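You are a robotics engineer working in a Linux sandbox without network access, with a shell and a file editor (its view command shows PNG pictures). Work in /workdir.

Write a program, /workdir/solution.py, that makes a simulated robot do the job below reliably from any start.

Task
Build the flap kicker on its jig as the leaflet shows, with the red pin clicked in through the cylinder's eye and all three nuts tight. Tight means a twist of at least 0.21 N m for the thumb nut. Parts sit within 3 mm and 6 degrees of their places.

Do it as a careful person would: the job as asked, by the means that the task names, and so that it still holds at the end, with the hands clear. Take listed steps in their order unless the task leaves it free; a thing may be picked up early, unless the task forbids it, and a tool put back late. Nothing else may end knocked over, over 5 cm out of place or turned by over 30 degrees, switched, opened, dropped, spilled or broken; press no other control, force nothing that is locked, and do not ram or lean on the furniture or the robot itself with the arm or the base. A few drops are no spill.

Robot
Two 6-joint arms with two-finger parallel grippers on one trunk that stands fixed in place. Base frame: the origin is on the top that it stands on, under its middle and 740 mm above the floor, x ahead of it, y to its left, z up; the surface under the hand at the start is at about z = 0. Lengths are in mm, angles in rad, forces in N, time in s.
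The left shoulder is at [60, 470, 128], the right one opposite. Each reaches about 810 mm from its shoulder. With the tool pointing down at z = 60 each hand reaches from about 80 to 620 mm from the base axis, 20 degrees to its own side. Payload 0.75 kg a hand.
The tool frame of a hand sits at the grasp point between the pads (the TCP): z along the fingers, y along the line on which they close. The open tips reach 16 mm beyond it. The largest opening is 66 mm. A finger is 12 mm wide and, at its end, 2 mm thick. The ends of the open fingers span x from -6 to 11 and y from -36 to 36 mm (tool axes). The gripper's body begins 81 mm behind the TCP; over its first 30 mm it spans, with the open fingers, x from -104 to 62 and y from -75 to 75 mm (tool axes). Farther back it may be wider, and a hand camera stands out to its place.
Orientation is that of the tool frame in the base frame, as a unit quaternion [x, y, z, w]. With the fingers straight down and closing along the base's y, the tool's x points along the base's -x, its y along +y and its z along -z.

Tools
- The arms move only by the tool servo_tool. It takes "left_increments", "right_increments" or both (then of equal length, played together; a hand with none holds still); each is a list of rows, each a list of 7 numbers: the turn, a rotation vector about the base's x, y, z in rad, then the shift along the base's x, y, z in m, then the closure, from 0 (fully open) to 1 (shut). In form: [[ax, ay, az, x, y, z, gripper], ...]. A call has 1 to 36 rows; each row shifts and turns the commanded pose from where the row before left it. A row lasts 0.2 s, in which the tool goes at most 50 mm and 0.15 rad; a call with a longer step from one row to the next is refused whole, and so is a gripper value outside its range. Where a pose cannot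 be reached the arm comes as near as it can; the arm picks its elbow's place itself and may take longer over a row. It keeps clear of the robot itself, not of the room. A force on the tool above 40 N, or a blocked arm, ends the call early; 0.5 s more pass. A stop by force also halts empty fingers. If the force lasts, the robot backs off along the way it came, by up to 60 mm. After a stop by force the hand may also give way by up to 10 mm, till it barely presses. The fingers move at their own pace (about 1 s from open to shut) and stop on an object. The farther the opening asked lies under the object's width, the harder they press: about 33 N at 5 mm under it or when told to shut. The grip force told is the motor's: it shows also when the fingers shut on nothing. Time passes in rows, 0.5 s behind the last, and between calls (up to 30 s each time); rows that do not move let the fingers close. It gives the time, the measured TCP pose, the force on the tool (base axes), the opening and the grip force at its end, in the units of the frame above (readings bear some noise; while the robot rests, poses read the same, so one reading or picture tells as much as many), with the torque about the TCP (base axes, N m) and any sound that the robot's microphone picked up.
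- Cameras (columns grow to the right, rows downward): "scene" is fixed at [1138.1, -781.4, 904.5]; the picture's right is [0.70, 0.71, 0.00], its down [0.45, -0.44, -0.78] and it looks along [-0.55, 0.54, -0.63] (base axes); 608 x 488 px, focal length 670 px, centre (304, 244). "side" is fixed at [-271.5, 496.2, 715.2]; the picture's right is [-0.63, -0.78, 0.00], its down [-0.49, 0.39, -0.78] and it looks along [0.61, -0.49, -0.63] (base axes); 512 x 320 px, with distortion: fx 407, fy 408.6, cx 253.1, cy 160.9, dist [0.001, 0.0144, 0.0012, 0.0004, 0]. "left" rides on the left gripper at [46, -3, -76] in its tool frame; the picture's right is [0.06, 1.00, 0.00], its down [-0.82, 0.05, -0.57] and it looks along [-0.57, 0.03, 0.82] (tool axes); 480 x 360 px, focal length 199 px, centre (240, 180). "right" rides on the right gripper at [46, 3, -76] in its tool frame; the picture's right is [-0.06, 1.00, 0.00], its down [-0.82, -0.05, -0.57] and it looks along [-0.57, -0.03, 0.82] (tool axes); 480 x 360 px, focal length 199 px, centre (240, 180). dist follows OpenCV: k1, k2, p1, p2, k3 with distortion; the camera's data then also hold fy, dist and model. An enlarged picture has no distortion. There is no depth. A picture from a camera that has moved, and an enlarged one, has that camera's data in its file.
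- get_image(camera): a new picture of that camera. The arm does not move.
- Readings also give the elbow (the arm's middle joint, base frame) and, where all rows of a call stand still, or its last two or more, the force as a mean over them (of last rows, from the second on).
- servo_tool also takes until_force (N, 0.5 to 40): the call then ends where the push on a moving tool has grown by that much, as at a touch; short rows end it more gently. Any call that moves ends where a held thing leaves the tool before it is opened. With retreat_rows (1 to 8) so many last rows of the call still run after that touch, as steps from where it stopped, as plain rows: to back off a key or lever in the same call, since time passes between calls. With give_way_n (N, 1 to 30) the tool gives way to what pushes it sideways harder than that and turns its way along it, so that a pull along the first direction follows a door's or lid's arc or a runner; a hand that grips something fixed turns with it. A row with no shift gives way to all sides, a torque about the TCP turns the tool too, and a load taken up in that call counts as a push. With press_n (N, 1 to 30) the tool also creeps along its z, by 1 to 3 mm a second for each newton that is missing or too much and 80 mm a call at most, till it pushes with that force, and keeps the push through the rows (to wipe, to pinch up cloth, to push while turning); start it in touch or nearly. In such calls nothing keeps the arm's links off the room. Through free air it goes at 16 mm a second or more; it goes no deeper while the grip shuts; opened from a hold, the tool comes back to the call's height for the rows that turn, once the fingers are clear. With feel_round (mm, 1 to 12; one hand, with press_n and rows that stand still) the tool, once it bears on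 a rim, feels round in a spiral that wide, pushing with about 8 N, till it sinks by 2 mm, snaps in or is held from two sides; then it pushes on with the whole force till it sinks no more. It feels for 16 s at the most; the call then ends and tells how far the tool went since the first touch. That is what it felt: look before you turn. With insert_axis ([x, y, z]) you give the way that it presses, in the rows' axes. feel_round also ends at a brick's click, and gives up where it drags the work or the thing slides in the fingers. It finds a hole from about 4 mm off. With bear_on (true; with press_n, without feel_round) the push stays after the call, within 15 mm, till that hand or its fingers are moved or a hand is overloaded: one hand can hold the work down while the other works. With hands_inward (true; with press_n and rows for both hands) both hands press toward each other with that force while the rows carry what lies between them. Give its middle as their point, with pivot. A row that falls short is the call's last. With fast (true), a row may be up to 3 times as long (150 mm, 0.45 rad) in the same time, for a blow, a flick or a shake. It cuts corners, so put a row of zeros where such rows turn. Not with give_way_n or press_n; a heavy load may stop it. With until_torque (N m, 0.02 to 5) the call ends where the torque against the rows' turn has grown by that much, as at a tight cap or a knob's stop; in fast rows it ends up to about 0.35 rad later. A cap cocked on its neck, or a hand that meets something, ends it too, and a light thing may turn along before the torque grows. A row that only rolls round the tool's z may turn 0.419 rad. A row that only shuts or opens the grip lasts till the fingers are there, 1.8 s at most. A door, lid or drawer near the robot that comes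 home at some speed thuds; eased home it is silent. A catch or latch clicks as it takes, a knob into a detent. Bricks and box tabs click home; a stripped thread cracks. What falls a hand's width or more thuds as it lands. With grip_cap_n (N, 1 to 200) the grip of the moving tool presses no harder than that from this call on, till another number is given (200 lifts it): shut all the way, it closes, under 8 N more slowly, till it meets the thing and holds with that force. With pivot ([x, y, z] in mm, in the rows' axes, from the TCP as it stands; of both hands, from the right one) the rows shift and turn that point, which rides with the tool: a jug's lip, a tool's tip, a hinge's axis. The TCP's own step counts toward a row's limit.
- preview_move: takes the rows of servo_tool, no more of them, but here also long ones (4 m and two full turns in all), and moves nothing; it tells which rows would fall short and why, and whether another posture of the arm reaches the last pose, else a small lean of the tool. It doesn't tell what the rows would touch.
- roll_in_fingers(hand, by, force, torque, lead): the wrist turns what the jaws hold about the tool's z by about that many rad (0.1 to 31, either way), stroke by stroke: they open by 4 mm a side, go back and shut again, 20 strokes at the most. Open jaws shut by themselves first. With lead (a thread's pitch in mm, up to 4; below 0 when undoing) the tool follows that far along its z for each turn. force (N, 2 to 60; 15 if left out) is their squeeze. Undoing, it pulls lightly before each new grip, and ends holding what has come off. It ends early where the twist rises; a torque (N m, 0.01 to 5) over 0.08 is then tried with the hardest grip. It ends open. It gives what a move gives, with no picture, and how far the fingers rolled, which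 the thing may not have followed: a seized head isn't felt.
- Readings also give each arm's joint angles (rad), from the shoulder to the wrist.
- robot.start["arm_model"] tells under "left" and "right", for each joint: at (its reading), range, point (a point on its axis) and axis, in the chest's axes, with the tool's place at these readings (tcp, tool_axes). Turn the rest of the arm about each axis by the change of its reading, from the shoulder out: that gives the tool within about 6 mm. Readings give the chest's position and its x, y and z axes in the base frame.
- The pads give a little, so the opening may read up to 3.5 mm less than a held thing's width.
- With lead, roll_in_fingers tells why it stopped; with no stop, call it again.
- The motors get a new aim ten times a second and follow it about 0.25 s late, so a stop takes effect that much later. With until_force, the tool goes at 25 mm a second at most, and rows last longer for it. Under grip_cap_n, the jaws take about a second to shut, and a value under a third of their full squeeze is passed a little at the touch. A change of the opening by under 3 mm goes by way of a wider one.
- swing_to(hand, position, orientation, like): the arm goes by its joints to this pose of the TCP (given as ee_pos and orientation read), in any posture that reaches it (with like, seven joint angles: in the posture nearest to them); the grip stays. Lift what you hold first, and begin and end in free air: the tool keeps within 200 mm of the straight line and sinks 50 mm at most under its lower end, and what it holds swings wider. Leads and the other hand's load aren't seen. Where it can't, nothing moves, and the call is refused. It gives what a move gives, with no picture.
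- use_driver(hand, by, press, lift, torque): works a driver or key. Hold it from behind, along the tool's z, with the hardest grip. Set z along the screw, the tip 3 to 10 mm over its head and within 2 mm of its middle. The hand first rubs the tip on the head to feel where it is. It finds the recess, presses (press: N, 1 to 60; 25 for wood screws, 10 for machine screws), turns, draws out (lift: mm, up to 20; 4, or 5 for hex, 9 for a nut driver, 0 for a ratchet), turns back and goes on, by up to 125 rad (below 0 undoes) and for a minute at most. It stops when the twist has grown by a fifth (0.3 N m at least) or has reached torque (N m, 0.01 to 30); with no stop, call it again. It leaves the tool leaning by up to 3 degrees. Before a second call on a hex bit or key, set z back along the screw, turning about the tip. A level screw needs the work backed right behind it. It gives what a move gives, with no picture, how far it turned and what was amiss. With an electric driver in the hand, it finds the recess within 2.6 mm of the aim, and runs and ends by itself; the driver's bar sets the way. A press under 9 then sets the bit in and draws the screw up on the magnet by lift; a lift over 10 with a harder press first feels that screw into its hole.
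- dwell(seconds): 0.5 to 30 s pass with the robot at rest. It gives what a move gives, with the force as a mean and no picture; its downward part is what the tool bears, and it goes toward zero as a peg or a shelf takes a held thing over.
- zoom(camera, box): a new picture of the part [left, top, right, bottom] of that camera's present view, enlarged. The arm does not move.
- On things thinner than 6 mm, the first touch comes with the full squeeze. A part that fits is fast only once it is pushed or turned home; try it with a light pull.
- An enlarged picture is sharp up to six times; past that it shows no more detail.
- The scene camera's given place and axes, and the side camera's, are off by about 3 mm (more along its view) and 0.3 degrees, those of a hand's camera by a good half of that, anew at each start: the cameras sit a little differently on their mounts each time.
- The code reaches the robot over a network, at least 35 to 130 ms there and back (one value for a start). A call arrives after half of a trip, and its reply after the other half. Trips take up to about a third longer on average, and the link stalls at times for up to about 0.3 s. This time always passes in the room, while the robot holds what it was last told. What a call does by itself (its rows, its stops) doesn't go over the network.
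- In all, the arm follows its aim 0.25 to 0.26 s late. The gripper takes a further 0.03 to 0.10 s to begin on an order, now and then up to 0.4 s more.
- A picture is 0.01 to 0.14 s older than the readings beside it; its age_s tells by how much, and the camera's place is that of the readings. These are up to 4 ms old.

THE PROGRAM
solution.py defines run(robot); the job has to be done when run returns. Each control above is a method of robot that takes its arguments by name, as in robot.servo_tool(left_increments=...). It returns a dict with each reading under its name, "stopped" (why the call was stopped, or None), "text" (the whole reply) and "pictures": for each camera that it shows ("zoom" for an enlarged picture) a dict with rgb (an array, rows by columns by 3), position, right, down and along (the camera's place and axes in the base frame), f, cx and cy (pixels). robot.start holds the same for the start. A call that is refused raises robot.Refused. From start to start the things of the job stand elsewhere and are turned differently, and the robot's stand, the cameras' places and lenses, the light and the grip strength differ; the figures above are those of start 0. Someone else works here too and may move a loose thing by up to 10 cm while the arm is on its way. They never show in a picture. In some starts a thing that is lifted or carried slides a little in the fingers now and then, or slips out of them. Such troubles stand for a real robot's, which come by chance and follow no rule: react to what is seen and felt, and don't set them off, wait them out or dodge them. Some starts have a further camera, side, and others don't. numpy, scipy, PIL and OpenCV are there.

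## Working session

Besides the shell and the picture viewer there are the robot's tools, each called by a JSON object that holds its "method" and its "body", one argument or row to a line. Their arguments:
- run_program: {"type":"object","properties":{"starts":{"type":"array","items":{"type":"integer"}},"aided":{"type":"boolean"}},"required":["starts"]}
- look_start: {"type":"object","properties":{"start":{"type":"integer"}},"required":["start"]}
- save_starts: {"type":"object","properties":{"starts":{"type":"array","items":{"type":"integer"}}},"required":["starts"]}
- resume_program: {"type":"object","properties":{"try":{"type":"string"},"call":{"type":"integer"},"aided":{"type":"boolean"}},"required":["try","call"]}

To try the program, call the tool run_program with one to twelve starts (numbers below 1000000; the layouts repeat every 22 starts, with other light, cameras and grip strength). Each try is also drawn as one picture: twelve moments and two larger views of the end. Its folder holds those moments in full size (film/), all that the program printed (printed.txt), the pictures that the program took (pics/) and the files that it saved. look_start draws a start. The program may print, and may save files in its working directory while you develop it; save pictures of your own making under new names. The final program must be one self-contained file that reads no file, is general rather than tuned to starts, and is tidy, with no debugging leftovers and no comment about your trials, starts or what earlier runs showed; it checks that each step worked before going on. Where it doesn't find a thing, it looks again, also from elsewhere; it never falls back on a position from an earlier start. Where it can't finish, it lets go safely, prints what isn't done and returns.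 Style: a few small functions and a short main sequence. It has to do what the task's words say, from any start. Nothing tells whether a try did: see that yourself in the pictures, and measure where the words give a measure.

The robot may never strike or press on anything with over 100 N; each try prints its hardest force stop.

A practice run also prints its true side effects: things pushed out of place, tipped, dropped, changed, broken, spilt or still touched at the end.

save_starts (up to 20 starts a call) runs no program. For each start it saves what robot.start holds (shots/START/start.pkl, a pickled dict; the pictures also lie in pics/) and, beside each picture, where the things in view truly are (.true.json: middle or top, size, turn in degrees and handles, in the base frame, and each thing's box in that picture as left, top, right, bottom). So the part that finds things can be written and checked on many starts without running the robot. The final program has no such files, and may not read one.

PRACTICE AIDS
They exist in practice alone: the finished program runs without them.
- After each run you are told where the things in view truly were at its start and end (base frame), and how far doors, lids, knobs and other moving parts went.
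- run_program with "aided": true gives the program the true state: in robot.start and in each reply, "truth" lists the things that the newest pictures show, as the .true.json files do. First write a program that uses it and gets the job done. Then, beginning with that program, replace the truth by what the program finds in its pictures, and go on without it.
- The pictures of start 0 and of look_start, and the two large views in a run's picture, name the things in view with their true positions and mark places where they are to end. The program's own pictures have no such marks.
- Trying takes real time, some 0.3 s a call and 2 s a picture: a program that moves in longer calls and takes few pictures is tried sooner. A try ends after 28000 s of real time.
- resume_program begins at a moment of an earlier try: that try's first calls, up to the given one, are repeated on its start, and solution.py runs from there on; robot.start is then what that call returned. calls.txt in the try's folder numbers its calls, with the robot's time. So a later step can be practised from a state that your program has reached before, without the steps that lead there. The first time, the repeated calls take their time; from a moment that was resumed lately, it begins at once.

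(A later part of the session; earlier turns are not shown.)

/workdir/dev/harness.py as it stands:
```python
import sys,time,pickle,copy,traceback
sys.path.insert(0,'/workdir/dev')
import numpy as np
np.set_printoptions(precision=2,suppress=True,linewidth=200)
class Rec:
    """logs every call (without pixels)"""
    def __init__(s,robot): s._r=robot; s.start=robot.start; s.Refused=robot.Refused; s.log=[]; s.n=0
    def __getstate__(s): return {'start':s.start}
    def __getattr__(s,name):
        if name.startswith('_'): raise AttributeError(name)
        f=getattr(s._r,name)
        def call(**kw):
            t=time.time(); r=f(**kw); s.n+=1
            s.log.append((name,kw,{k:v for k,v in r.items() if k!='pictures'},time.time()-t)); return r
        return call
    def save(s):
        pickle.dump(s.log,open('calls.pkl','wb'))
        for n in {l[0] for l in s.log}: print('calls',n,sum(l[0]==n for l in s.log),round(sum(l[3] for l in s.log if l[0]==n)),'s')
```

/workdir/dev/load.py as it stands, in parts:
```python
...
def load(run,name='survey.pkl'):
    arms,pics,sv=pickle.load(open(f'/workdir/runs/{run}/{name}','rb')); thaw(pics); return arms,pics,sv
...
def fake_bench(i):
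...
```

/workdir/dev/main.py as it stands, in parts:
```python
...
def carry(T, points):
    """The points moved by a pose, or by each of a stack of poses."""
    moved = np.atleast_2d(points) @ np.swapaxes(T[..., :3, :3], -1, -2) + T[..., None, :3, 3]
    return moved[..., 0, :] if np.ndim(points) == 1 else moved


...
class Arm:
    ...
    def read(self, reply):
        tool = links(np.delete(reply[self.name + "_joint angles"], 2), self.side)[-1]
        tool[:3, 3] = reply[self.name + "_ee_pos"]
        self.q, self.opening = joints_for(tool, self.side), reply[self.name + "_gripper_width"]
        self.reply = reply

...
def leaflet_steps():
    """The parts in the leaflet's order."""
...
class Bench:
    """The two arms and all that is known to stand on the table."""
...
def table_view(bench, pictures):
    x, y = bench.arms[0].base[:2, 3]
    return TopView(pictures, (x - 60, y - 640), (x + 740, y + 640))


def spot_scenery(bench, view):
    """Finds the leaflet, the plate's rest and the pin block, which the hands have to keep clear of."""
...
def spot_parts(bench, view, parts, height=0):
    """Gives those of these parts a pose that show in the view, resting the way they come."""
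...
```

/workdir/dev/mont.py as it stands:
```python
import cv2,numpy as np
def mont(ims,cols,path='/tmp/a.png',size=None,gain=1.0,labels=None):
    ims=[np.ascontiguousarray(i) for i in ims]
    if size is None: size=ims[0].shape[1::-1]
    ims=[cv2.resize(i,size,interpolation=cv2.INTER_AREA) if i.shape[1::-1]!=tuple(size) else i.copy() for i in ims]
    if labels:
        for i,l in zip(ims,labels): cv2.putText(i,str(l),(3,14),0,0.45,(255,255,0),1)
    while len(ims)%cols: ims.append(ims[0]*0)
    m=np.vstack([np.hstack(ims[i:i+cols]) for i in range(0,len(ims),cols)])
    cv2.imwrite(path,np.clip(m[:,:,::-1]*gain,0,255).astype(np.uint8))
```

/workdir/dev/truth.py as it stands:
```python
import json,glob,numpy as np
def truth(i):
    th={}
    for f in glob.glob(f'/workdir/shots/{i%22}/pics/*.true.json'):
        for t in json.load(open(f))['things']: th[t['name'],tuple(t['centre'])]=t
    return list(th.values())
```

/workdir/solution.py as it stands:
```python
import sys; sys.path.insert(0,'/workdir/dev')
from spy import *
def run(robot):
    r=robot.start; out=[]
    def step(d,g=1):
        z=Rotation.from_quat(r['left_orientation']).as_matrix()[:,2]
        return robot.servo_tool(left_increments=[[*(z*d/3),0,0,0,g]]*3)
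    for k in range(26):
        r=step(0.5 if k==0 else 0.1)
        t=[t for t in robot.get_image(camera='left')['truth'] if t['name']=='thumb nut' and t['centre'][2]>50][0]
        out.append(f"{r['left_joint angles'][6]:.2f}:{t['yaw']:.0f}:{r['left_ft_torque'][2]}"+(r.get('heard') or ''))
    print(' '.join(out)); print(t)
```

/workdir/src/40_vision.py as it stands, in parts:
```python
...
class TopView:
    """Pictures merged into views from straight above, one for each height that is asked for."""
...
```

```bash
cd /workdir; cat src/65_parts.py src/70_world.py src/75_grips.py src/78_look.py
```

```text
# ---------------------------------------------------------------- the parts

Grip = namedtuple("Grip", "tool width cost")  # the tool's pose in the part's frame, and the width it closes on
SHALLOW = PAD + (0, 0, 2.5)


def opening_for(width):
    return min(FULL_OPENING, width + 14)


def grips_on(middle, width, across=(0,), rolls=(0,), pad=PAD, cost=0.0):
    """The fingers close on the point middle, along the part's y axis once that is turned by across."""
    return [Grip(shift(*middle) @ turn(Z, heading * DEGREE) @ turn(X, roll * DEGREE) @ turn(Y, pitch * DEGREE)
                 @ DOWN @ shift(*np.negative(pad)), width, cost)
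            for heading in across for roll in rolls for pitch in range(-180, 180, 5)]


class Kind:
    """A kind of part: how it is recognised, how it may be gripped, and how it may rest.

    A rest is given by the direction in the part that points down; the first is the one it comes in.
    Stages are the rests in which a hand may set it down.
    """

    def __init__(self, name, shape, least_score, grips, rests=((0, 0, -1),), stages=(), round=False, flips=False):
        self.name, self.shape, self.least_score, self.round = name, shape, least_score, round
        self.skin = np.vstack([skin(solid, 8) for solid in shape.solids])
        self.middle = shape.spots.mean(0)
        self.radius = norm(self.skin - self.middle, axis=1).max()
        self.rests = [self.resting(down) for down in rests]
        self.stages = [self.resting(down) for down in (rests[0], *stages)]
        self.symmetries = turn(Z, np.arange(0, 360, 15 if round else 360) * DEGREE)
        if flips:
            self.symmetries = np.r_[self.symmetries, self.symmetries @ shift(*2 * self.middle) @ turn(X, np.pi)]
        self.hands = {grip.width: hand_points(opening_for(grip.width)) for grip in grips[::72]}
        self.grips = [grip for grip in grips if not shape.contains(carry(grip.tool, self.hands[grip.width]), 2).any()]

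    def resting(self, down):
        T = to_pose([*Rotation.align_vectors([(0, 0, -1)], [down])[0].as_rotvec(), 0, 0, 0])
        return shift(*-carry(T, self.middle)[:2], -carry(T, self.skin)[:, Z].min()) @ T

    def yaws(self, rest):
        """The turns, in degrees, that can be told apart in this rest."""
        return [0] if self.round and abs(rest[Z, Z]) > 0.9 else range(0, 360, int(np.clip(320 / self.radius, 2, 12)))


UPRIGHT, LYING, UPSIDE_DOWN = (0, 0, -1), (1, 0, 0), (0, 0, 1)
PLATE = Kind("top plate", plate_shape(), 1.0,
             grips_on((0, 0, 4.5), 57, (90, 270)) + grips_on((0, 0, 5), 57, (90, 270), pad=SHALLOW, cost=4))
CYLINDER = Kind("cylinder", cylinder_shape(), 0.92,
                grips_on((96, 0, 14), 26, (0, 180), (-15, -8, 0, 8, 15))
                + grips_on((96, 0, 14), 26, (0, 180), (-60, 60), SHALLOW, 4),
                [UPRIGHT, (0, 1, 0), (0, -1, 0)], [(0, 0.5, -0.87), (0, -0.5, -0.87)])
BUSH = Kind("bush", bush_shape(), 0.95, grips_on((0, 0, 22), 34), [UPRIGHT, LYING], round=True, flips=True)
FINGER = Kind("flap finger", finger_shape(), 1.05,
              grips_on((0, -24, 13), 7.7, (90, 270)) + grips_on((0, 0, 15), 43.4, (90, 270), cost=1)
              + grips_on((14.5, 0, 15), 17.5, (0, 180), cost=2) + grips_on((-14.5, 0, 15), 17.5, (0, 180), cost=2),
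              [UPRIGHT, (0, 1, 0), (0.9, -0.43, 0), (-1, -0.04, 0), UPSIDE_DOWN], [(0, 1, 0)])
PIN = Kind("pin", pin_shape(), 0.75, grips_on((0, 0, 10), 18), [(1, 0, -0.13)], round=True)
ROLLER = Kind("roller", tube_shape(18, 6.5, 25, "dark"), 1.0, grips_on((0, 0, 13), 36), [UPRIGHT, LYING], round=True, flips=True)
NUT = Kind("nut", nut_shape(), 1.15, grips_on((0, 0, 10.5), 29.4) + grips_on((0, 0, 8.5), 29.4, pad=SHALLOW, cost=4),
           [UPRIGHT, LYING, UPSIDE_DOWN], [LYING], round=True)
SLEEVE = Kind("sleeve", tube_shape(9.5, 4.5, 26, "grey"), 1.05, grips_on((0, 0, 14), 19), [UPRIGHT, LYING], round=True, flips=True)
KINDS = [PLATE, CYLINDER, BUSH, FINGER, PIN, ROLLER, NUT, SLEEVE]
FINGER_PLACE = (DOWELS[0] + DOWELS[1]) / 2 @ turn(Z, np.arctan2(*(DOWELS[1] - DOWELS[0])[[Y, X], 3]))


class Part:
    """One part and where it is. Its goal is as far as it slides in; entry is how far above that it first touches."""

    def __init__(self, kind, place, height, entry):
        self.kind, self.goal, self.entry = kind, place @ shift(z=height), entry
        self.pose, self.last_seen, self.fitted, self.done = None, None, False, False


THREAD, DETENT = 7.5, 20  # how far above its seat a nut meets the thread, and the pin its detent


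def leaflet_steps():
    """The parts in the leaflet's order."""
    return [Part(BUSH, BIG_HOLE, 23, 7),
            *(Part(SLEEVE, stud, LOWER_TOP, STUD_TOP - LOWER_TOP) for stud in STUDS[:2]),
            Part(ROLLER, STUDS[2], LOWER_TOP, STUD_TOP - LOWER_TOP),
            Part(FINGER, FINGER_PLACE, LOWER_TOP, 15.7),
            Part(CYLINDER, RAM_AXIS, 29, 15),
            Part(PLATE, shift(), UPPER_TOP - 8, STUD_TOP - UPPER_TOP + 8),
            Part(PIN, PIN_HOLE, UPPER_TOP + DETENT, 46 - DETENT),
            *(Part(NUT, stud, UPPER_TOP + THREAD, STUD_TOP - UPPER_TOP - THREAD) for stud in STUDS)]


# ---------------------------------------------------------------- the bench

PARKED = np.array([0.1, -0.55, 2.0, 0, 1.6, 0])
REST_TOP = 18
TILES = [(120, 160), (310, 120), (500, 140), (500, 420), (290, 420)]


class Bench:
    """The two arms and all that is known to stand on the table."""

    def __init__(self, robot):
        self.arms = [Arm(robot, "right"), Arm(robot, "left")]
        self.parts, self.scenery = leaflet_steps(), []

    def things(self, without=None):
        """The shapes, with their poses, of all that stands still."""
        return [(JIG, shift()), (robot_shape(), self.arms[0].base), *self.scenery,
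                *((part.kind.shape, part.pose) for part in self.parts if part.pose is not None and part is not without)]

    def room(self, without=None):
        return Room(self.things(without)) if self.scenery else unseen_room(self.arms[0])

    def park(self, arm):
        if not arm.parked:
            travel(arm, arm.tool(PARKED), self.room())
            arm.reset(PARKED)
            arm.parked = True

    def use(self, arm):
        """Gets the other arm out of this one's way."""
        self.park(self.arms[arm is self.arms[0]])


def survey(bench, arm, offset=(0, 0)):
    """Pictures of the arm's half of the table."""
    bench.use(arm)
    pictures, room = [], bench.room()
    for x, y in np.add(TILES, offset):
        middle = carry(arm.base, (x, y * arm.side, 0))
        travel(arm, viewpoint(arm, middle, 480, room, lambda tools: 4 * abs(tools[:, Y, X])), room)
        pictures.append(snap(arm, middle + at_height(circle(180), 0)))
    return pictures


def table_view(bench, pictures):
    x, y = bench.arms[0].base[:2, 3]
    return TopView(pictures, (x - 60, y - 640), (x + 740, y + 640))


def spot_scenery(bench, view):
    """Finds the leaflet, the plate's rest and the pin block, which the hands have to keep clear of."""
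    leaflet, block, plate = leaflet_shape(), block_shape(), next(part for part in bench.parts if part.kind is PLATE)
    bench.scenery.append((leaflet, view.search(leaflet, shift(), range(-25, 26), view.xy[..., X] > 190)[1]))
    spot_parts(bench, view, [plate], REST_TOP)
    if plate.pose is not None:
        bench.scenery.append((rest_shape(), plate.pose))
    score, T = view.search(block, shift(), range(0, 90, 6), bench.room().heights(view.xy) == 0)
    if score > 1.1:
        bench.scenery.append((block, T))


def spot_parts(bench, view, parts, height=0):
    """Gives those of these parts a pose that show in the view, resting the way they come."""
    for part in sorted(parts, key=lambda part: KINDS.index(part.kind)):
        kind, rest = part.kind, shift(z=height) @ part.kind.rests[0]
        score, T = view.search(kind.shape, rest, kind.yaws(rest), bench.room().heights(view.xy) == 0)
        if score > kind.least_score:
            part.pose = T


def get_bearings(bench):
    """Calibrates both arms on the jig and finds everything on the table."""
    pictures = []
    for arm in bench.arms:
        find_mount(arm)
    for arm in bench.arms:
        arm.base = bench.arms[0].base
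        bench.use(arm)
        calibrate(arm)
        pictures += survey(bench, arm)
    view = table_view(bench, pictures)
    spot_scenery(bench, view)
    spot_parts(bench, view, [part for part in bench.parts if part.pose is None])


# ---------------------------------------------------------------- choosing grips

STAND_OFF, HOVER = 55, 20  # how far from a grip, and how high over a part's entry, the hand stops to look
RELAY_COST = 7
Move = namedtuple("Move", "arm grip pose place final")  # a part goes from pose to place: its goal, or a relay


def grip_costs(arm, kind, pose, room, lift):
    """For each grip on a part at this pose: its cost, and the part's pose as turned to suit it best."""
    poses = pose @ kind.symmetries
    tools, widths, costs = (np.array(column) for column in zip(*kind.grips))
    tools = poses[:, None] @ tools
    tilt = np.arccos(np.clip(-tools[..., Z, Z], -1, 1)) / DEGREE
    some = (tilt < 66) & (abs(tools[..., Z, Y]) < 0.55)
    some[some] = (strain(arm, shift(z=lift) @ tools[some]) < 1000) & (strain(arm, tools[some] @ shift(z=-STAND_OFF)) < 1000)
    slant = 1 + tools[..., Z, :3] @ SIGHT_LINE
    cost = costs / 2 + (tilt / 28) ** 2 + 20 * tools[..., Z, Y] ** 2 + 5 * slant ** 2 + 1e4 * ~some
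    for width, hand in kind.hands.items():
        cost[some & (widths == width)] += rate(arm, tools[some & (widths == width)], room, hand)
    return cost.min(0), poses[cost.argmin(0)]


def relay_places(bench, part, rest, room):
    """Free places on the table where a part may be set down in this rest, to be taken anew."""
    kind, base = part.kind, bench.arms[0].base
    spots = carry(base, at_height(np.mgrid[100:500:20, -300:301:20].reshape(2, -1).T, 0))
    far = np.max([norm(spots - carry(base, np.multiply(SHOULDER, (1, side, 0))), axis=1) for side in (1, -1)], 0)
    spots = spots[np.argsort(far + 0.1 * norm(spots - part.goal[:3, 3], axis=1))]
    spots = np.array([shift(x, y) for x, y, _ in [carry(part.pose, kind.middle), *spots]])
    places, yaws = [], range(0, 360, 45) if len(kind.yaws(rest)) > 1 else [0]
    for yaw in yaws:
        poses = spots @ turn(Z, yaw * DEGREE) @ rest
        poses = poses[room.crowding(carry(poses, kind.skin) + (0, 0, 2)) < 0.5]
        for _ in range(4 if len(yaws) > 1 else 12):
            if len(poses):
                places.append(poses[0])
                poses = poses[norm(poses[:, :2, 3] - poses[0, :2, 3], axis=1) > 45]
    return places


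def choose_move(bench, part):
    """The cheapest way to bring a part to its goal, or nearer to that."""
    kind, room, options = part.kind, bench.room(without=part), []
    takes = [grip_costs(arm, kind, part.pose, room, 40) for arm in bench.arms]
    fits = [grip_costs(arm, kind, part.goal, room, part.entry + HOVER) for arm in bench.arms]

    def consider(puts, extra, final):
        for arm, (take, poses), (put, places) in zip(bench.arms, takes, puts):
            best = (take + put).argmin()
            cost = take[best] + put[best] + extra + 0.5 * arm.parked
            options.append((cost, Move(arm, kind.grips[best], poses[best], places[best], final)))

    consider(fits, 0, True)
    for rank, rest in enumerate(kind.stages):
        if min(cost for cost, _ in options) < RELAY_COST + 2 + 40 * rank:
            break
        for place in relay_places(bench, part, rest, room):
            there = [grip_costs(arm, kind, place, room, 40) for arm in bench.arms]
            onward = min(50, *((again[0] + fit[0]).min() for again, fit in zip(there, fits)))
            consider(there, RELAY_COST + onward + 10 * rank, False)
    cost, move = min(options, key=lambda option: option[0])
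    if cost >= 1000:
        raise Trouble(f"no hand can bring the {kind.name} to its place")
    return move


# ---------------------------------------------------------------- looking closely

def refine(picture, shape, T, spread, about, others, tries=()):
    """Fits a shape near this pose; gives its pose and the share of its edges that were found.

    The fit also starts from two poses aside in each of the directions named by tries.
    """
    steps = [np.zeros(6)] + [sign * np.diag(spread)[k] for k in tries for sign in (1, -1)]
    fits = [fit(shape, about @ to_pose(step) @ inv(about) @ T, picture, spread, (3, 2.5, 2, 1.2, 0.7, 0.5),
                [(picture.gripper, picture.tool), *others], about)[:2] for step in steps]
    return fits[np.argmax([found - 0.02 * step.any() for (_, found), step in zip(fits, steps)])]


def snap_part(arm, kind, pose):
    return snap(arm, carry(pose, kind.skin), 12)


def see_loose(bench, arm, part, pose):
    """Where a part lies that should be near this pose, and the share of its edges that were found."""
    kind, picture, others = part.kind, snap_part(arm, part.kind, pose), bench.things(part)
    about, yaw = shift(*carry(pose, kind.middle)), 5 / kind.radius if len(kind.yaws(pose)) > 1 else 0.003
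    pose, found = refine(picture, kind.shape, pose, (0.003, 0.003, yaw, 4, 4, 0.8), about, others, (2, 3, 4))
    if found < 0.65:
        tipped, more = refine(picture, kind.shape, pose, (0.12, 0.12, yaw, 4, 4, 5), about, others, range(6))
        if more > found + 0.15:
            return tipped, more
    return pose, found


def see_held(arm, part, held):
    """The part's pose in the tool's frame, which may have changed from held."""
    tool, shape = arm.tool(), part.kind.shape
    picture, about = snap_part(arm, part.kind, tool @ held), tool @ shift(*PAD)
    pose, found = refine(picture, shape, tool @ held, (0.015, 0.07, 0.015, 2, 0.3, 2), about, [], (1, 3, 5))
    if found < 0.65:
        slid, more = refine(picture, shape, pose, (0.05, 0.2, 0.05, 6, 0.5, 6), about, [], (1, 3, 5))
        pose, found = (slid, more) if more > found + 0.1 else (pose, found)
    if found < 0.4:
        raise Trouble(f"the {part.kind.name} is not in the fingers as it should be")
    return inv(tool) @ pose


def see_assembly(bench, arm, place, others=(), reach=70):
    """The pose at which the jig and the parts on it show from here; it tells the arm's remaining error."""
    shape = Shape()
    for other, T in [(JIG, shift())] + [(part.kind.shape, part.pose) for part in bench.parts if part.fitted]:
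        shape.include(other, T)
    picture = snap(arm, carry(place, at_height(circle(reach), 0)), 12)
    pose, found = refine(picture, shape, shift(), [TILT] * 3 + [1.2] * 3, place, others)
    return pose if found > 0.3 else shift()


def see_seated(bench, arm, part, pose):
    """Looks whether a part sits at this pose in the assembly; if not, notes where it is, as far as that shows."""
    kind, picture, about = part.kind, snap_part(arm, part.kind, pose), shift(*carry(pose, part.kind.middle))
    spread = (0.02, 0.02, 0.01, 0.8, 0.8, 3)
    seen, found = refine(picture, kind.shape, pose, spread, about, bench.things(part), (5,))
    seated = found > 0.4 and norm(carry(seen, kind.skin) - carry(pose, kind.skin), axis=1).max() < 4
    part.pose = pose if seated else seen if found > 0.55 else None
    return seated


def find_in(bench, arm, part, picture, reach):
    """Seeks a part in every rest, on the table or on what stands there, around the middle of a picture."""
    kind, middle = part.kind, carry(picture.place, (0, 0, 0))
    sight = picture.place[:3, :3] @ (*(picture.size / 2 - picture.centre) / picture.f, 1)
    middle = (middle - sight * middle[Z] / sight[Z])[:2]
    view = TopView([picture], middle - reach - kind.radius, middle + reach + kind.radius)
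    heights, near = bench.room(part).heights(view.xy), norm(view.xy - middle, axis=-1) < reach
    guesses = [view.search(kind.shape, shift(z=level) @ rest, kind.yaws(rest), near & (abs(heights - level) < 3))
               for level in (0, 12, REST_TOP, REST_TOP + 8, LOWER_TOP, UPPER_TOP) for rest in kind.rests
               if np.sum(near & (abs(heights - level) < 3)) > 200]
    guesses = sorted(guesses, key=lambda guess: -guess[0])[:4]
    seen = [see_loose(bench, arm, part, T) for score, T in guesses if score > 0.6 * kind.least_score]
    pose, found = max(seen, key=lambda pair: pair[1], default=(None, 0))
    return pose if found > 0.5 else None


def search(bench, part):
    """Looks for a part from above: first around the place where it was last, then all over the table."""
    base = bench.arms[0].base
    places = [carry(base, (x, y * side, 0)) for side in (1, -1) for x, y in TILES + [(100, 300)]]
    if part.last_seen is not None:
        places = [part.last_seen * (1, 1, 0)] + sorted(places, key=lambda place: norm(place - part.last_seen))
    for place in places:
        place = place + (*DICE.normal(0, 15, 2), 0)
        arm = bench.arms[int(carry(inv(base), place)[Y] > 0)]
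        bench.use(arm)
        arm.grip(FULL_OPENING, move=False)
        travel(arm, viewpoint(arm, place, 400, bench.room()), bench.room())
        part.pose = find_in(bench, arm, part, snap(arm, place + at_height(circle(170), 0)), 180)
        if part.pose is not None:
            return
    raise Trouble(f"the {part.kind.name} is not to be found")
```

```bash
cd /workdir; cat src/80_handling.py src/85_fasten.py src/90_run.py; for f in dev/spy.py dev/load.py dev/whole.py dev/res.sh dev/lg.sh dev/build.sh dev/t_det2.py dev/resume.py; do echo "#### $f"; cat $f; done
```

```text
# ---------------------------------------------------------------- handling

def above(T, *heights):
    return [shift(z=height) @ T for height in heights]


def holds(arm, grip):
    return arm.closure == 1 and -4.5 < arm.opening - grip.width < 2.5


def pick(bench, part, move):
    """Takes a part up; gives its pose in the tool's frame."""
    arm, grip = move.arm, move.grip
    bench.use(arm)
    arm.grip(FULL_OPENING, move=False)
    travel(arm, move.pose @ grip.tool @ shift(z=-STAND_OFF), bench.room())
    pose, found = see_loose(bench, arm, part, move.pose)
    if found < 0.45:
        raise Trouble(f"the {part.kind.name} is not where it was")
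    tool = pose @ grip.tool
    arm.grip(opening_for(grip.width), move=False)
    arm.approach([tool @ shift(z=-gap) for gap in (24, 9, 0)])
    x, _, z = carry(inv(arm.tool()) @ tool, PAD) - PAD
    arm.grip(0)
    if not holds(arm, grip):
        raise Trouble(f"the fingers did not close on the {part.kind.name}")
    part.pose = None
    lift_clear(arm, part)
    if not holds(arm, grip):
        raise Trouble(f"the {part.kind.name} slipped out")
    return shift(x, 0, z) @ inv(grip.tool)


def lift_clear(arm, part):
    """Lifts a held part straight up, off the table or out of its place."""
    top = carry(part.goal, part.kind.middle) + (0, 0, part.entry + HOVER)
    off = top - carry(arm.tool(), PAD)
    arm.rise(max(35, off[Z]) if norm(off[:2]) < 40 else 35)


def lower(arm, seat, height):
    """Lowers the hand from a height toward a pose, wiggling where it is held up; gives the height that is left."""
    while height > -3:
        height = max(height - 6, -3.5)
        arm.glide(shift(z=height) @ seat)
        left = arm.miss(seat)[Z]
        if left > max(height + 4, 2.5):
            height = left - 4.5
            arm.glide(shift(z=height) @ seat)
            arm.wiggle()
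            if arm.miss(seat)[Z] > left - 1.5:
                break
    return arm.miss(seat)[Z]


def release(arm):
    """Opens the fingers and backs away."""
    arm.grip(min(FULL_OPENING, arm.opening + 12))
    arm.wanted = arm.q
    arm.glide(arm.tool() @ shift(z=-STAND_OFF), 10, learn=0.4)
    arm.grip(FULL_OPENING)


def set_down(bench, part, move, held):
    """Sets a held part down on the table."""
    arm = move.arm
    travel(arm, shift(z=25) @ move.place @ inv(held), bench.room(), carry(held, part.kind.skin))
    seat = move.place @ inv(see_held(arm, part, held))
    arm.approach(above(seat, 14, 6))
    arm.glide(shift(z=-2.5) @ seat)
    release(arm)
    if any(norm(rest[Z, :3] - move.place[Z, :3]) < 0.1 for rest in part.kind.rests) or part.kind.round:
        part.pose = move.place


def insert(bench, part, move, held):
    """Brings a held part over its goal, lowers it in, lets go and looks whether it sits there."""
    arm, kind = move.arm, part.kind
    travel(arm, shift(z=part.entry + HOVER) @ move.place @ inv(held), bench.room(), carry(held, kind.skin))
    for _ in range(5):
        held = see_held(arm, part, held)
        place = see_assembly(bench, arm, move.place, [(kind.shape, arm.tool() @ held)], max(70, kind.radius)) @ move.place
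        seat = place @ inv(held)
        if rate(arm, seat[None], bench.room(), hand_points(arm.opening))[0] >= 1000:
            raise Trouble(f"the {kind.name} has slid too far in the fingers")
        arm.approach(above(seat, part.entry + 13, part.entry + 8, part.entry + 3.5))
        if lower(arm, seat, part.entry + 1) < (6 if kind is PIN else 2.5):
            release(arm)
            part.fitted = see_seated(bench, arm, part, place)
            part.pose = part.goal if part.fitted else part.pose
            return
        arm.glide(shift(z=part.entry + HOVER) @ seat, 5)
    raise Trouble(f"the {kind.name} does not go in")


def recover(bench, part, move):
    """After a mishap: puts back what the hand still holds, or else just gets the hand clear."""
    arm = move.arm
    part.pose = None
    if arm.closure == 1 and arm.opening > 3:
        lift_clear(arm, part)
    if arm.closure == 1 and arm.opening > 3:
        tool = move.pose @ move.grip.tool
        travel(arm, shift(z=30) @ tool, bench.room(), carry(inv(move.grip.tool), part.kind.skin))
        for height in range(24, -4, -3):
            arm.glide(shift(z=height) @ tool, learn=0.4 * (height > 15))
            if arm.miss(tool)[Z] > height + 3.5:
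                break
    part.last_seen = arm.tool()[:3, 3]
    arm.grip(min(FULL_OPENING, arm.opening + 12))
    arm.rise(50)
    arm.reset(arm.q)


def fit_part(bench, part):
    """Brings a part to its goal, in as many moves as that takes."""
    for _ in range(12):
        if part.pose is None:
            search(bench, part)
        move = choose_move(bench, part)
        try:
            (insert if move.final else set_down)(bench, part, move, pick(bench, part, move))
            part.last_seen = move.place[:3, 3]
        except Trouble as trouble:
            print(f"{trouble}: trying again")
            recover(bench, part, move)
        if part.fitted:
            return
    raise Trouble(f"the {part.kind.name} could not be fitted")


# ---------------------------------------------------------------- fastening

TWIST_RANGE = 2.85
TIGHT_READING = 0.21 + 0.13  # N m: the twist that counts as tight, plus the friction in the wrist


def come_over(bench, part, tip, opening, lean):
    """Brings a hand over a fitted part, pointing down; gives the arm and its pose with the fingertips' end at tip."""
    tools = tip @ attitudes(range(0, 360, 15), lean) @ shift(-3.4 * (opening == 0), 0, -16.4)
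    room = bench.room(part)
    costs = [rate(arm, shift(z=3) @ tools, room, hand_points(opening)) + strain(arm, shift(z=STAND_OFF) @ tools)
             + 20 * (1 + tools[:, Z, Z]) + 0.3 * abs(arm.joints(tools) - arm.q).max(1) for arm in bench.arms]
    which, k = np.unravel_index(np.argmin(costs), np.shape(costs))
    arm = bench.arms[which]
    bench.use(arm)
    arm.grip(FULL_OPENING, move=False)
    travel(arm, shift(z=STAND_OFF) @ tools[k], bench.room())
    tool = see_assembly(bench, arm, part.pose) @ tools[k]
    arm.grip(opening)
    return arm, tool


def press_pin(bench, part):
    """Presses the pin's head down with the shut fingers until it snaps in."""
    home = shift(z=-DETENT) @ part.goal
    arm, tool = come_over(bench, part, home @ shift(z=16), 0, (0, 10))
    arm.approach(above(tool, DETENT + 20, DETENT + 11))
    clicked = False
    for height in range(DETENT + 4, -20, -4):
        arm.glide(shift(z=height) @ tool)
        clicked |= "heard" in arm.reply
        if arm.miss(tool)[Z] - height > (8 if clicked else 18):
            break
    left = arm.miss(tool)[Z]
    arm.glide(shift(z=STAND_OFF) @ tool, 10)
    arm.grip(FULL_OPENING)
    if not clicked or left > 3:
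        raise Trouble("the pin has not clicked in")
    return see_seated(bench, arm, part, home)


def twist(arm, angle, step=0.4, **options):
    """Rolls the hand about its fingers to this angle of its range, clockwise from above; tells if it was stopped."""
    aims = np.tile(arm.aim, (int(abs(-arm.side * angle - arm.aim[5]) / step) + 1, 1))
    aims[:, 5] = np.linspace(arm.aim[5], -arm.side * angle, len(aims) + 1)[1:]
    try:
        arm.send(aims, **options)
    except Trouble:
        if "torque" not in (arm.reply["stopped"] or ""):
            raise
        return True
    return False


def regrip(arm, tool, angle):
    """Opens the fingers, rolls them back to this angle, and shuts them on the nut with the hand at this pose."""
    arm.grip(40)
    twist(arm, angle)
    arm.wanted = np.r_[arm.joints(tool)[:5], -arm.side * angle]
    arm.follow([arm.wanted], learn=0.3)
    arm.grip(0)
    if not 24 < arm.opening < 32:
        raise Trouble("the fingers did not close on the nut")


def tighten(bench, part):
    """Spins a nut down in strokes of the wrist, then turns it on until the fingers slip on it."""
    home = shift(z=-THREAD) @ part.goal
    arm, tool = come_over(bench, part, home @ shift(z=4), 40, (0,))
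    height = part.pose[Z, 3] - home[Z, 3]
    arm.approach(above(tool, height + 22, height + 9, height))
    for stroke in range(14):
        regrip(arm, shift(z=max(0, height - 1.1 * stroke)) @ tool, -TWIST_RANGE)
        if stroke < 2:
            arm.glide(shift(z=-2) @ arm.tool(arm.wanted))
        if twist(arm, TWIST_RANGE, until_torque=0.2):
            regrip(arm, shift(z=max(0, height - 1.1 * stroke)) @ tool, -0.8)
            readings = []
            for angle in (-0.3, 0.1, 0.5, 0.8):
                twist(arm, angle, 0.1)
                readings.append(arm.reply[arm.name + "_ft_torque"][Z])
            print(readings)
            if max(readings) > TIGHT_READING:
                break
    else:
        raise Trouble("the nut does not come tight")
    release(arm)
    arm.reset(arm.q)
    return see_seated(bench, arm, part, home)


def do_step(bench, part):
    fit_part(bench, part)
    part.done = press_pin(bench, part) if part.kind is PIN else tighten(bench, part) if part.kind is NUT else True


def run(robot):
    bench = Bench(robot)
    get_bearings(bench)
    for part in bench.parts:
        do_step(bench, part)
    for arm in bench.arms:
        bench.park(arm)
    print("not done:", [part.kind.name for part in bench.parts if not part.done])
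#### dev/spy.py
"""dev instrumentation: detailed log into log.txt, overlays into v/, checkpoints into ck/"""
import sys,os; sys.path.insert(0,'/workdir/dev')
from harness import *
import main
from main import *
S=type('S',(),{})()
def L(*a): print(f'[{S.robot.n} t{S.t:.0f}]',*a,file=S.f,flush=True)
def vec(T): v=to_vector(T); return f'rot {(v[:3]/DEGREE).round(2)} xyz {v[3:].round(2)}'
def overlay(p,shape,T,blockers):
    im=np.clip(p.rgb,0,255).astype(np.uint8).copy()
    e=shape.seen_from(carry(inv(T),p.place[:3,3])); P=carry(T,e[:,:3]); P=P[p.shows(P,blockers)]
    for u in p.project(P)[0]: cv2.circle(im,(int((u[0]-.5)*16),int((u[1]-.5)*16)),9,(255,255,0),-1,cv2.LINE_AA,4)
    return im
def wrap(obj,name,after=None,before=None):
    f=getattr(obj,name)
    def g(*a,**k):
        if before: before(*a,**k)
        r=f(*a,**k)
        if after: after(r,*a,**k)
        return r
    setattr(obj,name,g)
def install(robot,base=0):
    robot=Rec(robot); robot.n=base; S.robot=robot; S.t=0; S.f=open('log.txt','w'); S.pics=[]; S.looks=[]
    def a_look(r,p,shape,T,spread,about,others,*a,**k):
        who=sys._getframe(2).f_code.co_name; arm=p.arm; S.k=getattr(S,'k',0)+1
        L(who,f'found {r[1]:.2f}',vec(inv(about)@r[0]@inv(T)@about))
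        cv2.imwrite(f'v{robot.n:04d}_{who}{"2" if S.looks and S.looks[-1]["n"]==robot.n else ""}.jpg',overlay(p,shape,r[0],[(p.gripper,p.tool),*others])[...,::-1],[1,92])
        keep(p,who,T=T,out=r,about=about,spread=spread)
    def keep(p,who,**k):
        arm=p.arm; S.looks.append(dict(n=robot.n,who=who,rgb=np.clip(p.rgb,0,255).round().astype(np.uint8),q=p.q,arm=arm.name,opening=arm.opening,f=p.f,centre=p.centre,place=p.place,tool=p.tool,part=getattr(S,'part',None),**k))
    wrap(main,'refine',a_look)
    def b_find(bench,arm,part,p,reach):
        keep(p,'find',reach=reach,things=[(q.pose) for q in bench.parts]); cv2.imwrite(f'v{robot.n:04d}_find.jpg',np.clip(p.rgb,0,255).astype(np.uint8)[...,::-1])
    wrap(main,'find_in',lambda r,*a:L('FIND',None if r is None else (r[:3,3].round(),r[2,:3].round(2))),b_find)
    wrap(main,'see_seated',lambda r,*a:L('SEATED',r))
    def a_read(r,arm,reply):
        S.t=reply['t']
        extra={k:v for k,v in reply.items() if not k.startswith(('left_','right_','chest','pictures','text','truth','arm_model')) and k!='t' and v is not None and 'joints allow' not in k}
        if extra: L('reply',extra)
    wrap(Arm,'read',a_read)
    def a_glide(r,arm,tool,*a,**k): L(' ',sys._getframe(2).f_code.co_name,'glide miss',arm.miss(tool).round(1),'z',round(arm.tool()[2,3],1),'F',np.round(arm.reply[arm.name+'_contact_force']))
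    wrap(Arm,'glide',a_glide)
    wrap(Arm,'wiggle',lambda r,arm: L('  WIGGLE',arm.miss(arm.tool(arm.wanted)).round(1)))
    wrap(Arm,'grip',lambda r,arm,o,move=True: move and L('  grip',o,'->',arm.opening,arm.reply[arm.name+'_grasp_force']))
    def tilt(T): return round(np.arccos(np.clip(-T[2,2],-1,1))/DEGREE)
    wrap(main,'choose_move',lambda m,b,p: L('MOVE',p.kind.name,m.arm.name,'w',m.grip.width,'tilt',tilt(m.pose@m.grip.tool),tilt(m.place@m.grip.tool),m.pose[:3,3].round(),m.place[:3,3].round(),m.final))
    def b_fit(bench,part):
        S.part=bench.parts.index(part); checkpoint(bench,S.part)
    wrap(main,'do_step',before=b_fit)
    ti=Trouble.__init__
    def init(s,*a): ti(s,*a); L('TROUBLE',*a)
    Trouble.__init__=init
    return robot
def checkpoint(bench,k):
    rs=[a.robot for a in bench.arms]
    for a in bench.arms: a.robot=None; a.reply={k:v for k,v in a.reply.items() if k!='pictures'}
    pickle.dump(dict(arms=bench.arms,scenery=bench.scenery,parts=[(p.pose,p.fitted,p.done) for p in bench.parts],n=S.robot.n,start={'pictures':{h:{k:v for k,v in d.items() if k!='rgb'} for h,d in S.robot.start['pictures'].items()}}),open(f'ck{k}.pkl','wb'))
    for a,r in zip(bench.arms,rs): a.robot=r
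    L('CHECKPOINT',k)
def restore(robot,path):
    d=pickle.load(open(path,'rb')); b=Bench.__new__(Bench); b.arms,b.scenery,b.parts=d['arms'],d['scenery'],leaflet_steps()
    for p,(T,f,*r) in zip(b.parts,d['parts']): p.pose,p.fitted,p.done=T,f,(r or [f])[0]
    if robot is not None:
        robot.n=d['n']; robot.start=dict(robot.start,**d['start'])
    for a in b.arms: a.robot=robot
    return b
def finish():
    pickle.dump(S.robot.log,open('calls.pkl','wb')); pickle.dump(S.looks,open('looks.pkl','wb')); print('calls',S.robot.n,'t',S.t)
#### dev/load.py
import sys; sys.path.insert(0,'/workdir/dev')
from harness import *
import main
from main import *
from mont import mont
from truth import truth
def thaw(pics):
    for p in pics:
        if p.tone is None: p.rgb=p.rgb.astype(np.float32); p.tone=16*np.sqrt(p.rgb)
def load(run,name='survey.pkl'):
    arms,pics,sv=pickle.load(open(f'/workdir/runs/{run}/{name}','rb')); thaw(pics); return arms,pics,sv
def draw(p,items,k=1,blockers=None):
    im=cv2.resize(np.clip(p.rgb,0,255).astype(np.uint8),None,fx=k,fy=k,interpolation=cv2.INTER_CUBIC)
    for n,(shape,T) in enumerate(items):
        e=shape.seen_from(carry(inv(T),p.place[:3,3])); P=carry(T,e[:,:3]); P=P[p.shows(P,[(p.gripper,p.tool)] if blockers is None else blockers)]
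        for u in p.project(P)[0]: cv2.circle(im,(int((u[0]*k-.5)*16),int((u[1]*k-.5)*16)),10,[(255,0,0),(0,255,0),(255,255,0),(255,0,255)][n%4],-1,cv2.LINE_AA,4)
    return im
def mosaic(v,z):
    sums=np.zeros(v.xy.shape[:2]+(6,),np.float32)
    for p,f in v.pictures: v.merge(p,f,z,sums)
    m=sums/(sums[...,5:]+1e-4)
    return np.clip(m[::-1,::-1,2:5]*140,0,255).astype(np.uint8),np.clip(np.hypot(m[::-1,::-1,0],m[::-1,::-1,1])*255,0,255).astype(np.uint8)
def replay(run,hand):
    """list of (k, aims(n+1,6), q_before, q_after, reply)"""
    side=1 if hand=='left' else -1
    L=pickle.load(open(f'/workdir/runs/{run}/calls.pkl','rb')); cmd=None; out=[]; q=None
    for k,(n,kw,r,t) in enumerate(L):
        q0=q
        if hand+'_joint angles' in r:
            T=links(np.delete(r[hand+'_joint angles'],2),side)[-1]; T[:3,3]=r[hand+'_ee_pos']; q=joints_for(T,side)
        if n=='swing_to' and kw['hand']==hand:
            cmd=shift(*kw['position']); cmd[:3,:3]=Rotation.from_quat(kw['orientation']).as_matrix()
        if n=='servo_tool' and hand+'_increments' in kw and cmd is not None:
            A=[joints_for(cmd,side)]
            for row in kw[hand+'_increments']:
                cmd[:3,:3]=Rotation.from_rotvec(row[:3]).as_matrix()@cmd[:3,:3]; cmd[:3,3]+=np.array(row[3:6])*1000; A.append(joints_for(cmd,side))
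            out.append((k,np.array(A),q0,q,r))
    return out
def jig0(i):
    i%=22
    return np.array((255,-50) if i in(0,2,4,7,8,9,13,14,15,17) else (255,50) if i in (3,6,10,11,12,19) else (205,-100) if i in (1,5,16) else (255,-150))
NAMES={'cheek plate':'top plate','air cylinder':'cylinder','pivot bush':'bush','flap finger':'flap finger','lock pin':'pin','nose roller':'roller','thumb nut':'nut','spacer sleeve':'sleeve'}
def true_pose(t,i):
    c=np.array(t['centre'],float); c[:2]-=jig0(i); n=t['name']; T=shift(c[0],c[1],0)@turn(Z,t['yaw']*DEGREE)
    if n=='cheek plate': return T@turn(Z,np.pi/2)@shift(-27,0,18)
    if n=='air cylinder': return T@shift(-76.25)
    if n=='flap finger': return T@shift(0,28.4)
    if n=='lock pin': return T@turn(Z,PINYAW)@shift(15)@PIN.rests[0]
    if n=='leaflet': return T@turn(Z,np.pi/2)@shift(-96)
    return T
PINYAW=-np.pi/2
class FakeArm(Arm):
    def __init__(s,name,i):
        s.name,s.side=name,1 if name=='left' else -1; s.base=shift(*-jig0(i)); s.offsets=np.zeros(6); s.q=PARKED.copy(); s.parked=True; s.opening=66; s.closure=0
        s.mount=shift(46,-3*s.side,-76); s.mount[:3,:3]=Rotation.from_matrix(np.transpose([[0.06*s.side,1,0],[-.82,.05*s.side,-.57],[-.57,.03*s.side,.82]])).as_matrix()
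def fake_bench(i):
    b=Bench.__new__(Bench); b.arms=[FakeArm('right',i),FakeArm('left',i)]; b.parts=leaflet_steps(); b.scenery=[]
    for t in truth(i):
        T=true_pose(t,i)
        if t['name']=='leaflet': b.scenery.append((leaflet_shape(),T))
        elif t['name']=='pin block': b.scenery.append((block_shape(),T))
        elif t['name'] in NAMES:
            p=next(p for p in b.parts if p.kind.name==NAMES[t['name']] and p.pose is None); p.pose=T
            if p.kind is PLATE: b.scenery.append((rest_shape(),T))
    return b
class Still:
    """stand-in arm + picture from a saved look"""
    def __init__(s,l): s.l=l; s.q=l['q']; s.opening=l['opening']; s.name=l['arm']; s.mount=inv(l['tool'])@l['place']
    def tool(s,q=None): return s.l['tool']
    def picture(s):
        l=s.l; return Picture(s,dict(f=l['f'],cx=l['centre'][0],cy=l['centre'][1],rgb=l['rgb']))
def looks(*runs):
    for r in runs:
        for l in pickle.load(open(f'/workdir/runs/{r}/looks.pkl','rb')): l['run']=r; yield l
def vec(T): v=to_vector(T); return f'rot {(v[:3]/DEGREE).round(1)} xyz {v[3:].round(1)}'.replace('  ',' ')
class NoBench:
    def things(s,p=None): return [(JIG,shift())]
#### dev/whole.py
import sys; sys.path.insert(0,'/workdir/dev')
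from spy import *
def run(robot):
    robot=install(robot)
    try: main.run(robot)
    except Exception: print(traceback.format_exc()[-500:])
    finish()
#### dev/res.sh
#!/bin/bash
# res.sh run k to : solution.py resumes at checkpoint k
cd /workdir; dev/build.sh; sed "s/RUN/$1/; s/ckK/ck$2/; s/FROM/$2/; s/TO/$3/" dev/resume.py > solution.py; grep "CHECKPOINT $2\$" runs/$1/log.txt
#### dev/lg.sh
#!/bin/bash
# lg.sh run from to
awk -v a=$2 -v b=$3 '{n=substr($1,2)+0; if(n>=a&&n<=b)print}' /workdir/runs/$1/log.txt | cut -c1-${4:-150} | sed 's/glide miss//; s/  */ /g; s/\[ /[/g' | grep -v "settle \["
#### dev/build.sh
#!/bin/bash
cd /workdir; cat src/*.py > dev/main.py
#### dev/t_det2.py
exec(open('/workdir/dev/load.py').read())
for run in sys.argv[1:]:
    arms,pics,sv=load(run); i=int(run.split('start')[1]); t0=time.time()
    b=Bench.__new__(Bench); b.arms=arms; b.parts=leaflet_steps(); b.scenery=[]
    v=table_view(b,sv); spot_scenery(b,v); spot_parts(b,v,[p for p in b.parts if p.pose is None])
    f=fake_bench(i)
    for p,q in zip(b.parts,f.parts):
        if p.kind in (PLATE,CYLINDER,FINGER,PIN): print(p.kind.name,to_vector(inv(q.pose)@p.pose)*[57,57,57,1,1,1],np.arctan2(*p.pose[[1,0],2])*57.3,np.arctan2(*q.pose[[1,0],2])*57.3)
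    print(time.time()-t0)
#### dev/resume.py
import sys; sys.path.insert(0,'/workdir/dev')
from spy import *
def run(robot):
    robot=install(robot)
    try:
        bench=restore(robot,'/workdir/runs/RUN/ckK.pkl')
        for part in bench.parts[FROM:TO]: main.do_step(bench,part)
    except Exception: print(traceback.format_exc()[-400:])
    finish()
```

```bash
cd /workdir; dev/build.sh; cat > dev/t_det2.py <<'E'
exec(open('/workdir/dev/load.py').read())
np.set_printoptions(precision=1,suppress=True)
sr=TopView.search
def srch(self,shape,*a):
    r=sr(self,shape,*a); SC.append(round(float(r[0]),2)); return r
TopView.search=srch
for run in sys.argv[1:]:
    SC=[]
    arms,pics,sv=load(run); i=int(run.split('start')[1]); t0=time.time()
    b=Bench.__new__(Bench); b.arms=arms; b.parts=leaflet_steps(); b.scenery=[]
    v=table_view(b,sv); spot_scenery(b,v); spot_parts(b,v,[p for p in b.parts if p.pose is None])
    f=fake_bench(i); out=[]
    for p in b.parts:
        if p.pose is None: out.append(p.kind.name+' NONE'); continue
        d=min(norm(carry(q.pose,q.kind.middle)-carry(p.pose,p.kind.middle)) for q in f.parts if q.kind is p.kind)
        out.append(f'{p.kind.name[:3]} {d:.1f}')
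    print(run,' '.join(out),'scenery',len(b.scenery),SC,round(time.time()-t0))
E
export OMP_NUM_THREADS=1; (python dev/t_det2.py 012_start2 012_start3 012_start5 & python dev/t_det2.py 012_start6 012_start8 012_start12; wait)
```

```text
012_start2 bus 1.1 sle 0.3 sle 1.6 rol 1.3 fla 1.1 cyl 0.2 top 2.7 pin 9.0 nut 3.8 nut 2.2 nut 5.5 scenery 3 [0.85, 1.34, 1.33, 1.07, 1.25, 1.36, 1.04, 1.36, 1.46, 1.39, 1.22, 1.4, 1.39] 22
012_start3 bus 2.1 sle 1.7 sle 0.4 rol 1.7 fla 0.2 cyl 3.5 top 1.7 pin 9.5 nut 0.8 nut 1.8 nut 1.0 scenery 3 [0.87, 1.4, 1.38, 1.1, 1.2, 1.37, 1.01, 1.23, 1.45, 1.44, 1.42, 1.42, 1.31] 21
012_start5 bus 0.9 sle 1.8 sle 0.8 rol 1.6 fla 1.7 cyl 0.9 top 0.5 pin 10.4 nut 0.8 nut 2.3 nut 1.1 scenery 3 [0.93, 1.4, 1.31, 1.12, 1.29, 1.34, 1.06, 1.28, 1.44, 1.41, 1.4, 1.42, 1.27] 23
012_start6 bus 0.2 sle 1.5 sle 0.9 rol 2.8 fla 0.5 cyl 0.4 top 0.7 pin 9.8 nut 0.7 nut 1.8 nut 1.5 scenery 3 [0.93, 1.41, 1.35, 1.11, 1.23, 1.32, 0.97, 1.22, 1.45, 1.43, 1.42, 1.35, 1.29] 22
012_start8 bus 2.6 sle 0.4 sle 1.0 rol 0.8 fla 1.0 cyl 1.3 top 0.4 pin 8.8 nut 1.1 nut 1.1 nut 1.4 scenery 3 [0.9, 1.43, 1.4, 1.08, 1.25, 1.38, 1.09, 1.28, 1.44, 1.41, 1.39, 1.43, 1.42] 21
012_start12 bus 1.7 sle 1.3 sle 0.5 rol 1.3 fla 1.4 cyl 1.0 top 2.1 pin 6.9 nut 1.0 nut 4.6 nut 1.2 scenery 3 [0.91, 1.24, 1.38, 1.11, 1.29, 1.32, 1.05, 1.35, 1.46, 1.45, 1.33, 1.41, 1.33] 23
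```

```bash
cd /workdir; dev/build.sh; cp dev/whole.py solution.py; cat dev/harness.py
```

```text
import sys,time,pickle,copy,traceback
sys.path.insert(0,'/workdir/dev')
import numpy as np
np.set_printoptions(precision=2,suppress=True,linewidth=200)
class Rec:
    """logs every call (without pixels)"""
    def __init__(s,robot): s._r=robot; s.start=robot.start; s.Refused=robot.Refused; s.log=[]; s.n=0
    def __getstate__(s): return {'start':s.start}
    def __getattr__(s,name):
        if name.startswith('_'): raise AttributeError(name)
        f=getattr(s._r,name)
        def call(**kw):
            t=time.time(); r=f(**kw); s.n+=1
            s.log.append((name,kw,{k:v for k,v in r.items() if k!='pictures'},time.time()-t)); return r
        return call
    def save(s):
        pickle.dump(s.log,open('calls.pkl','wb'))
        for n in {l[0] for l in s.log}: print('calls',n,sum(l[0]==n for l in s.log),round(sum(l[3] for l in s.log if l[0]==n)),'s')
```

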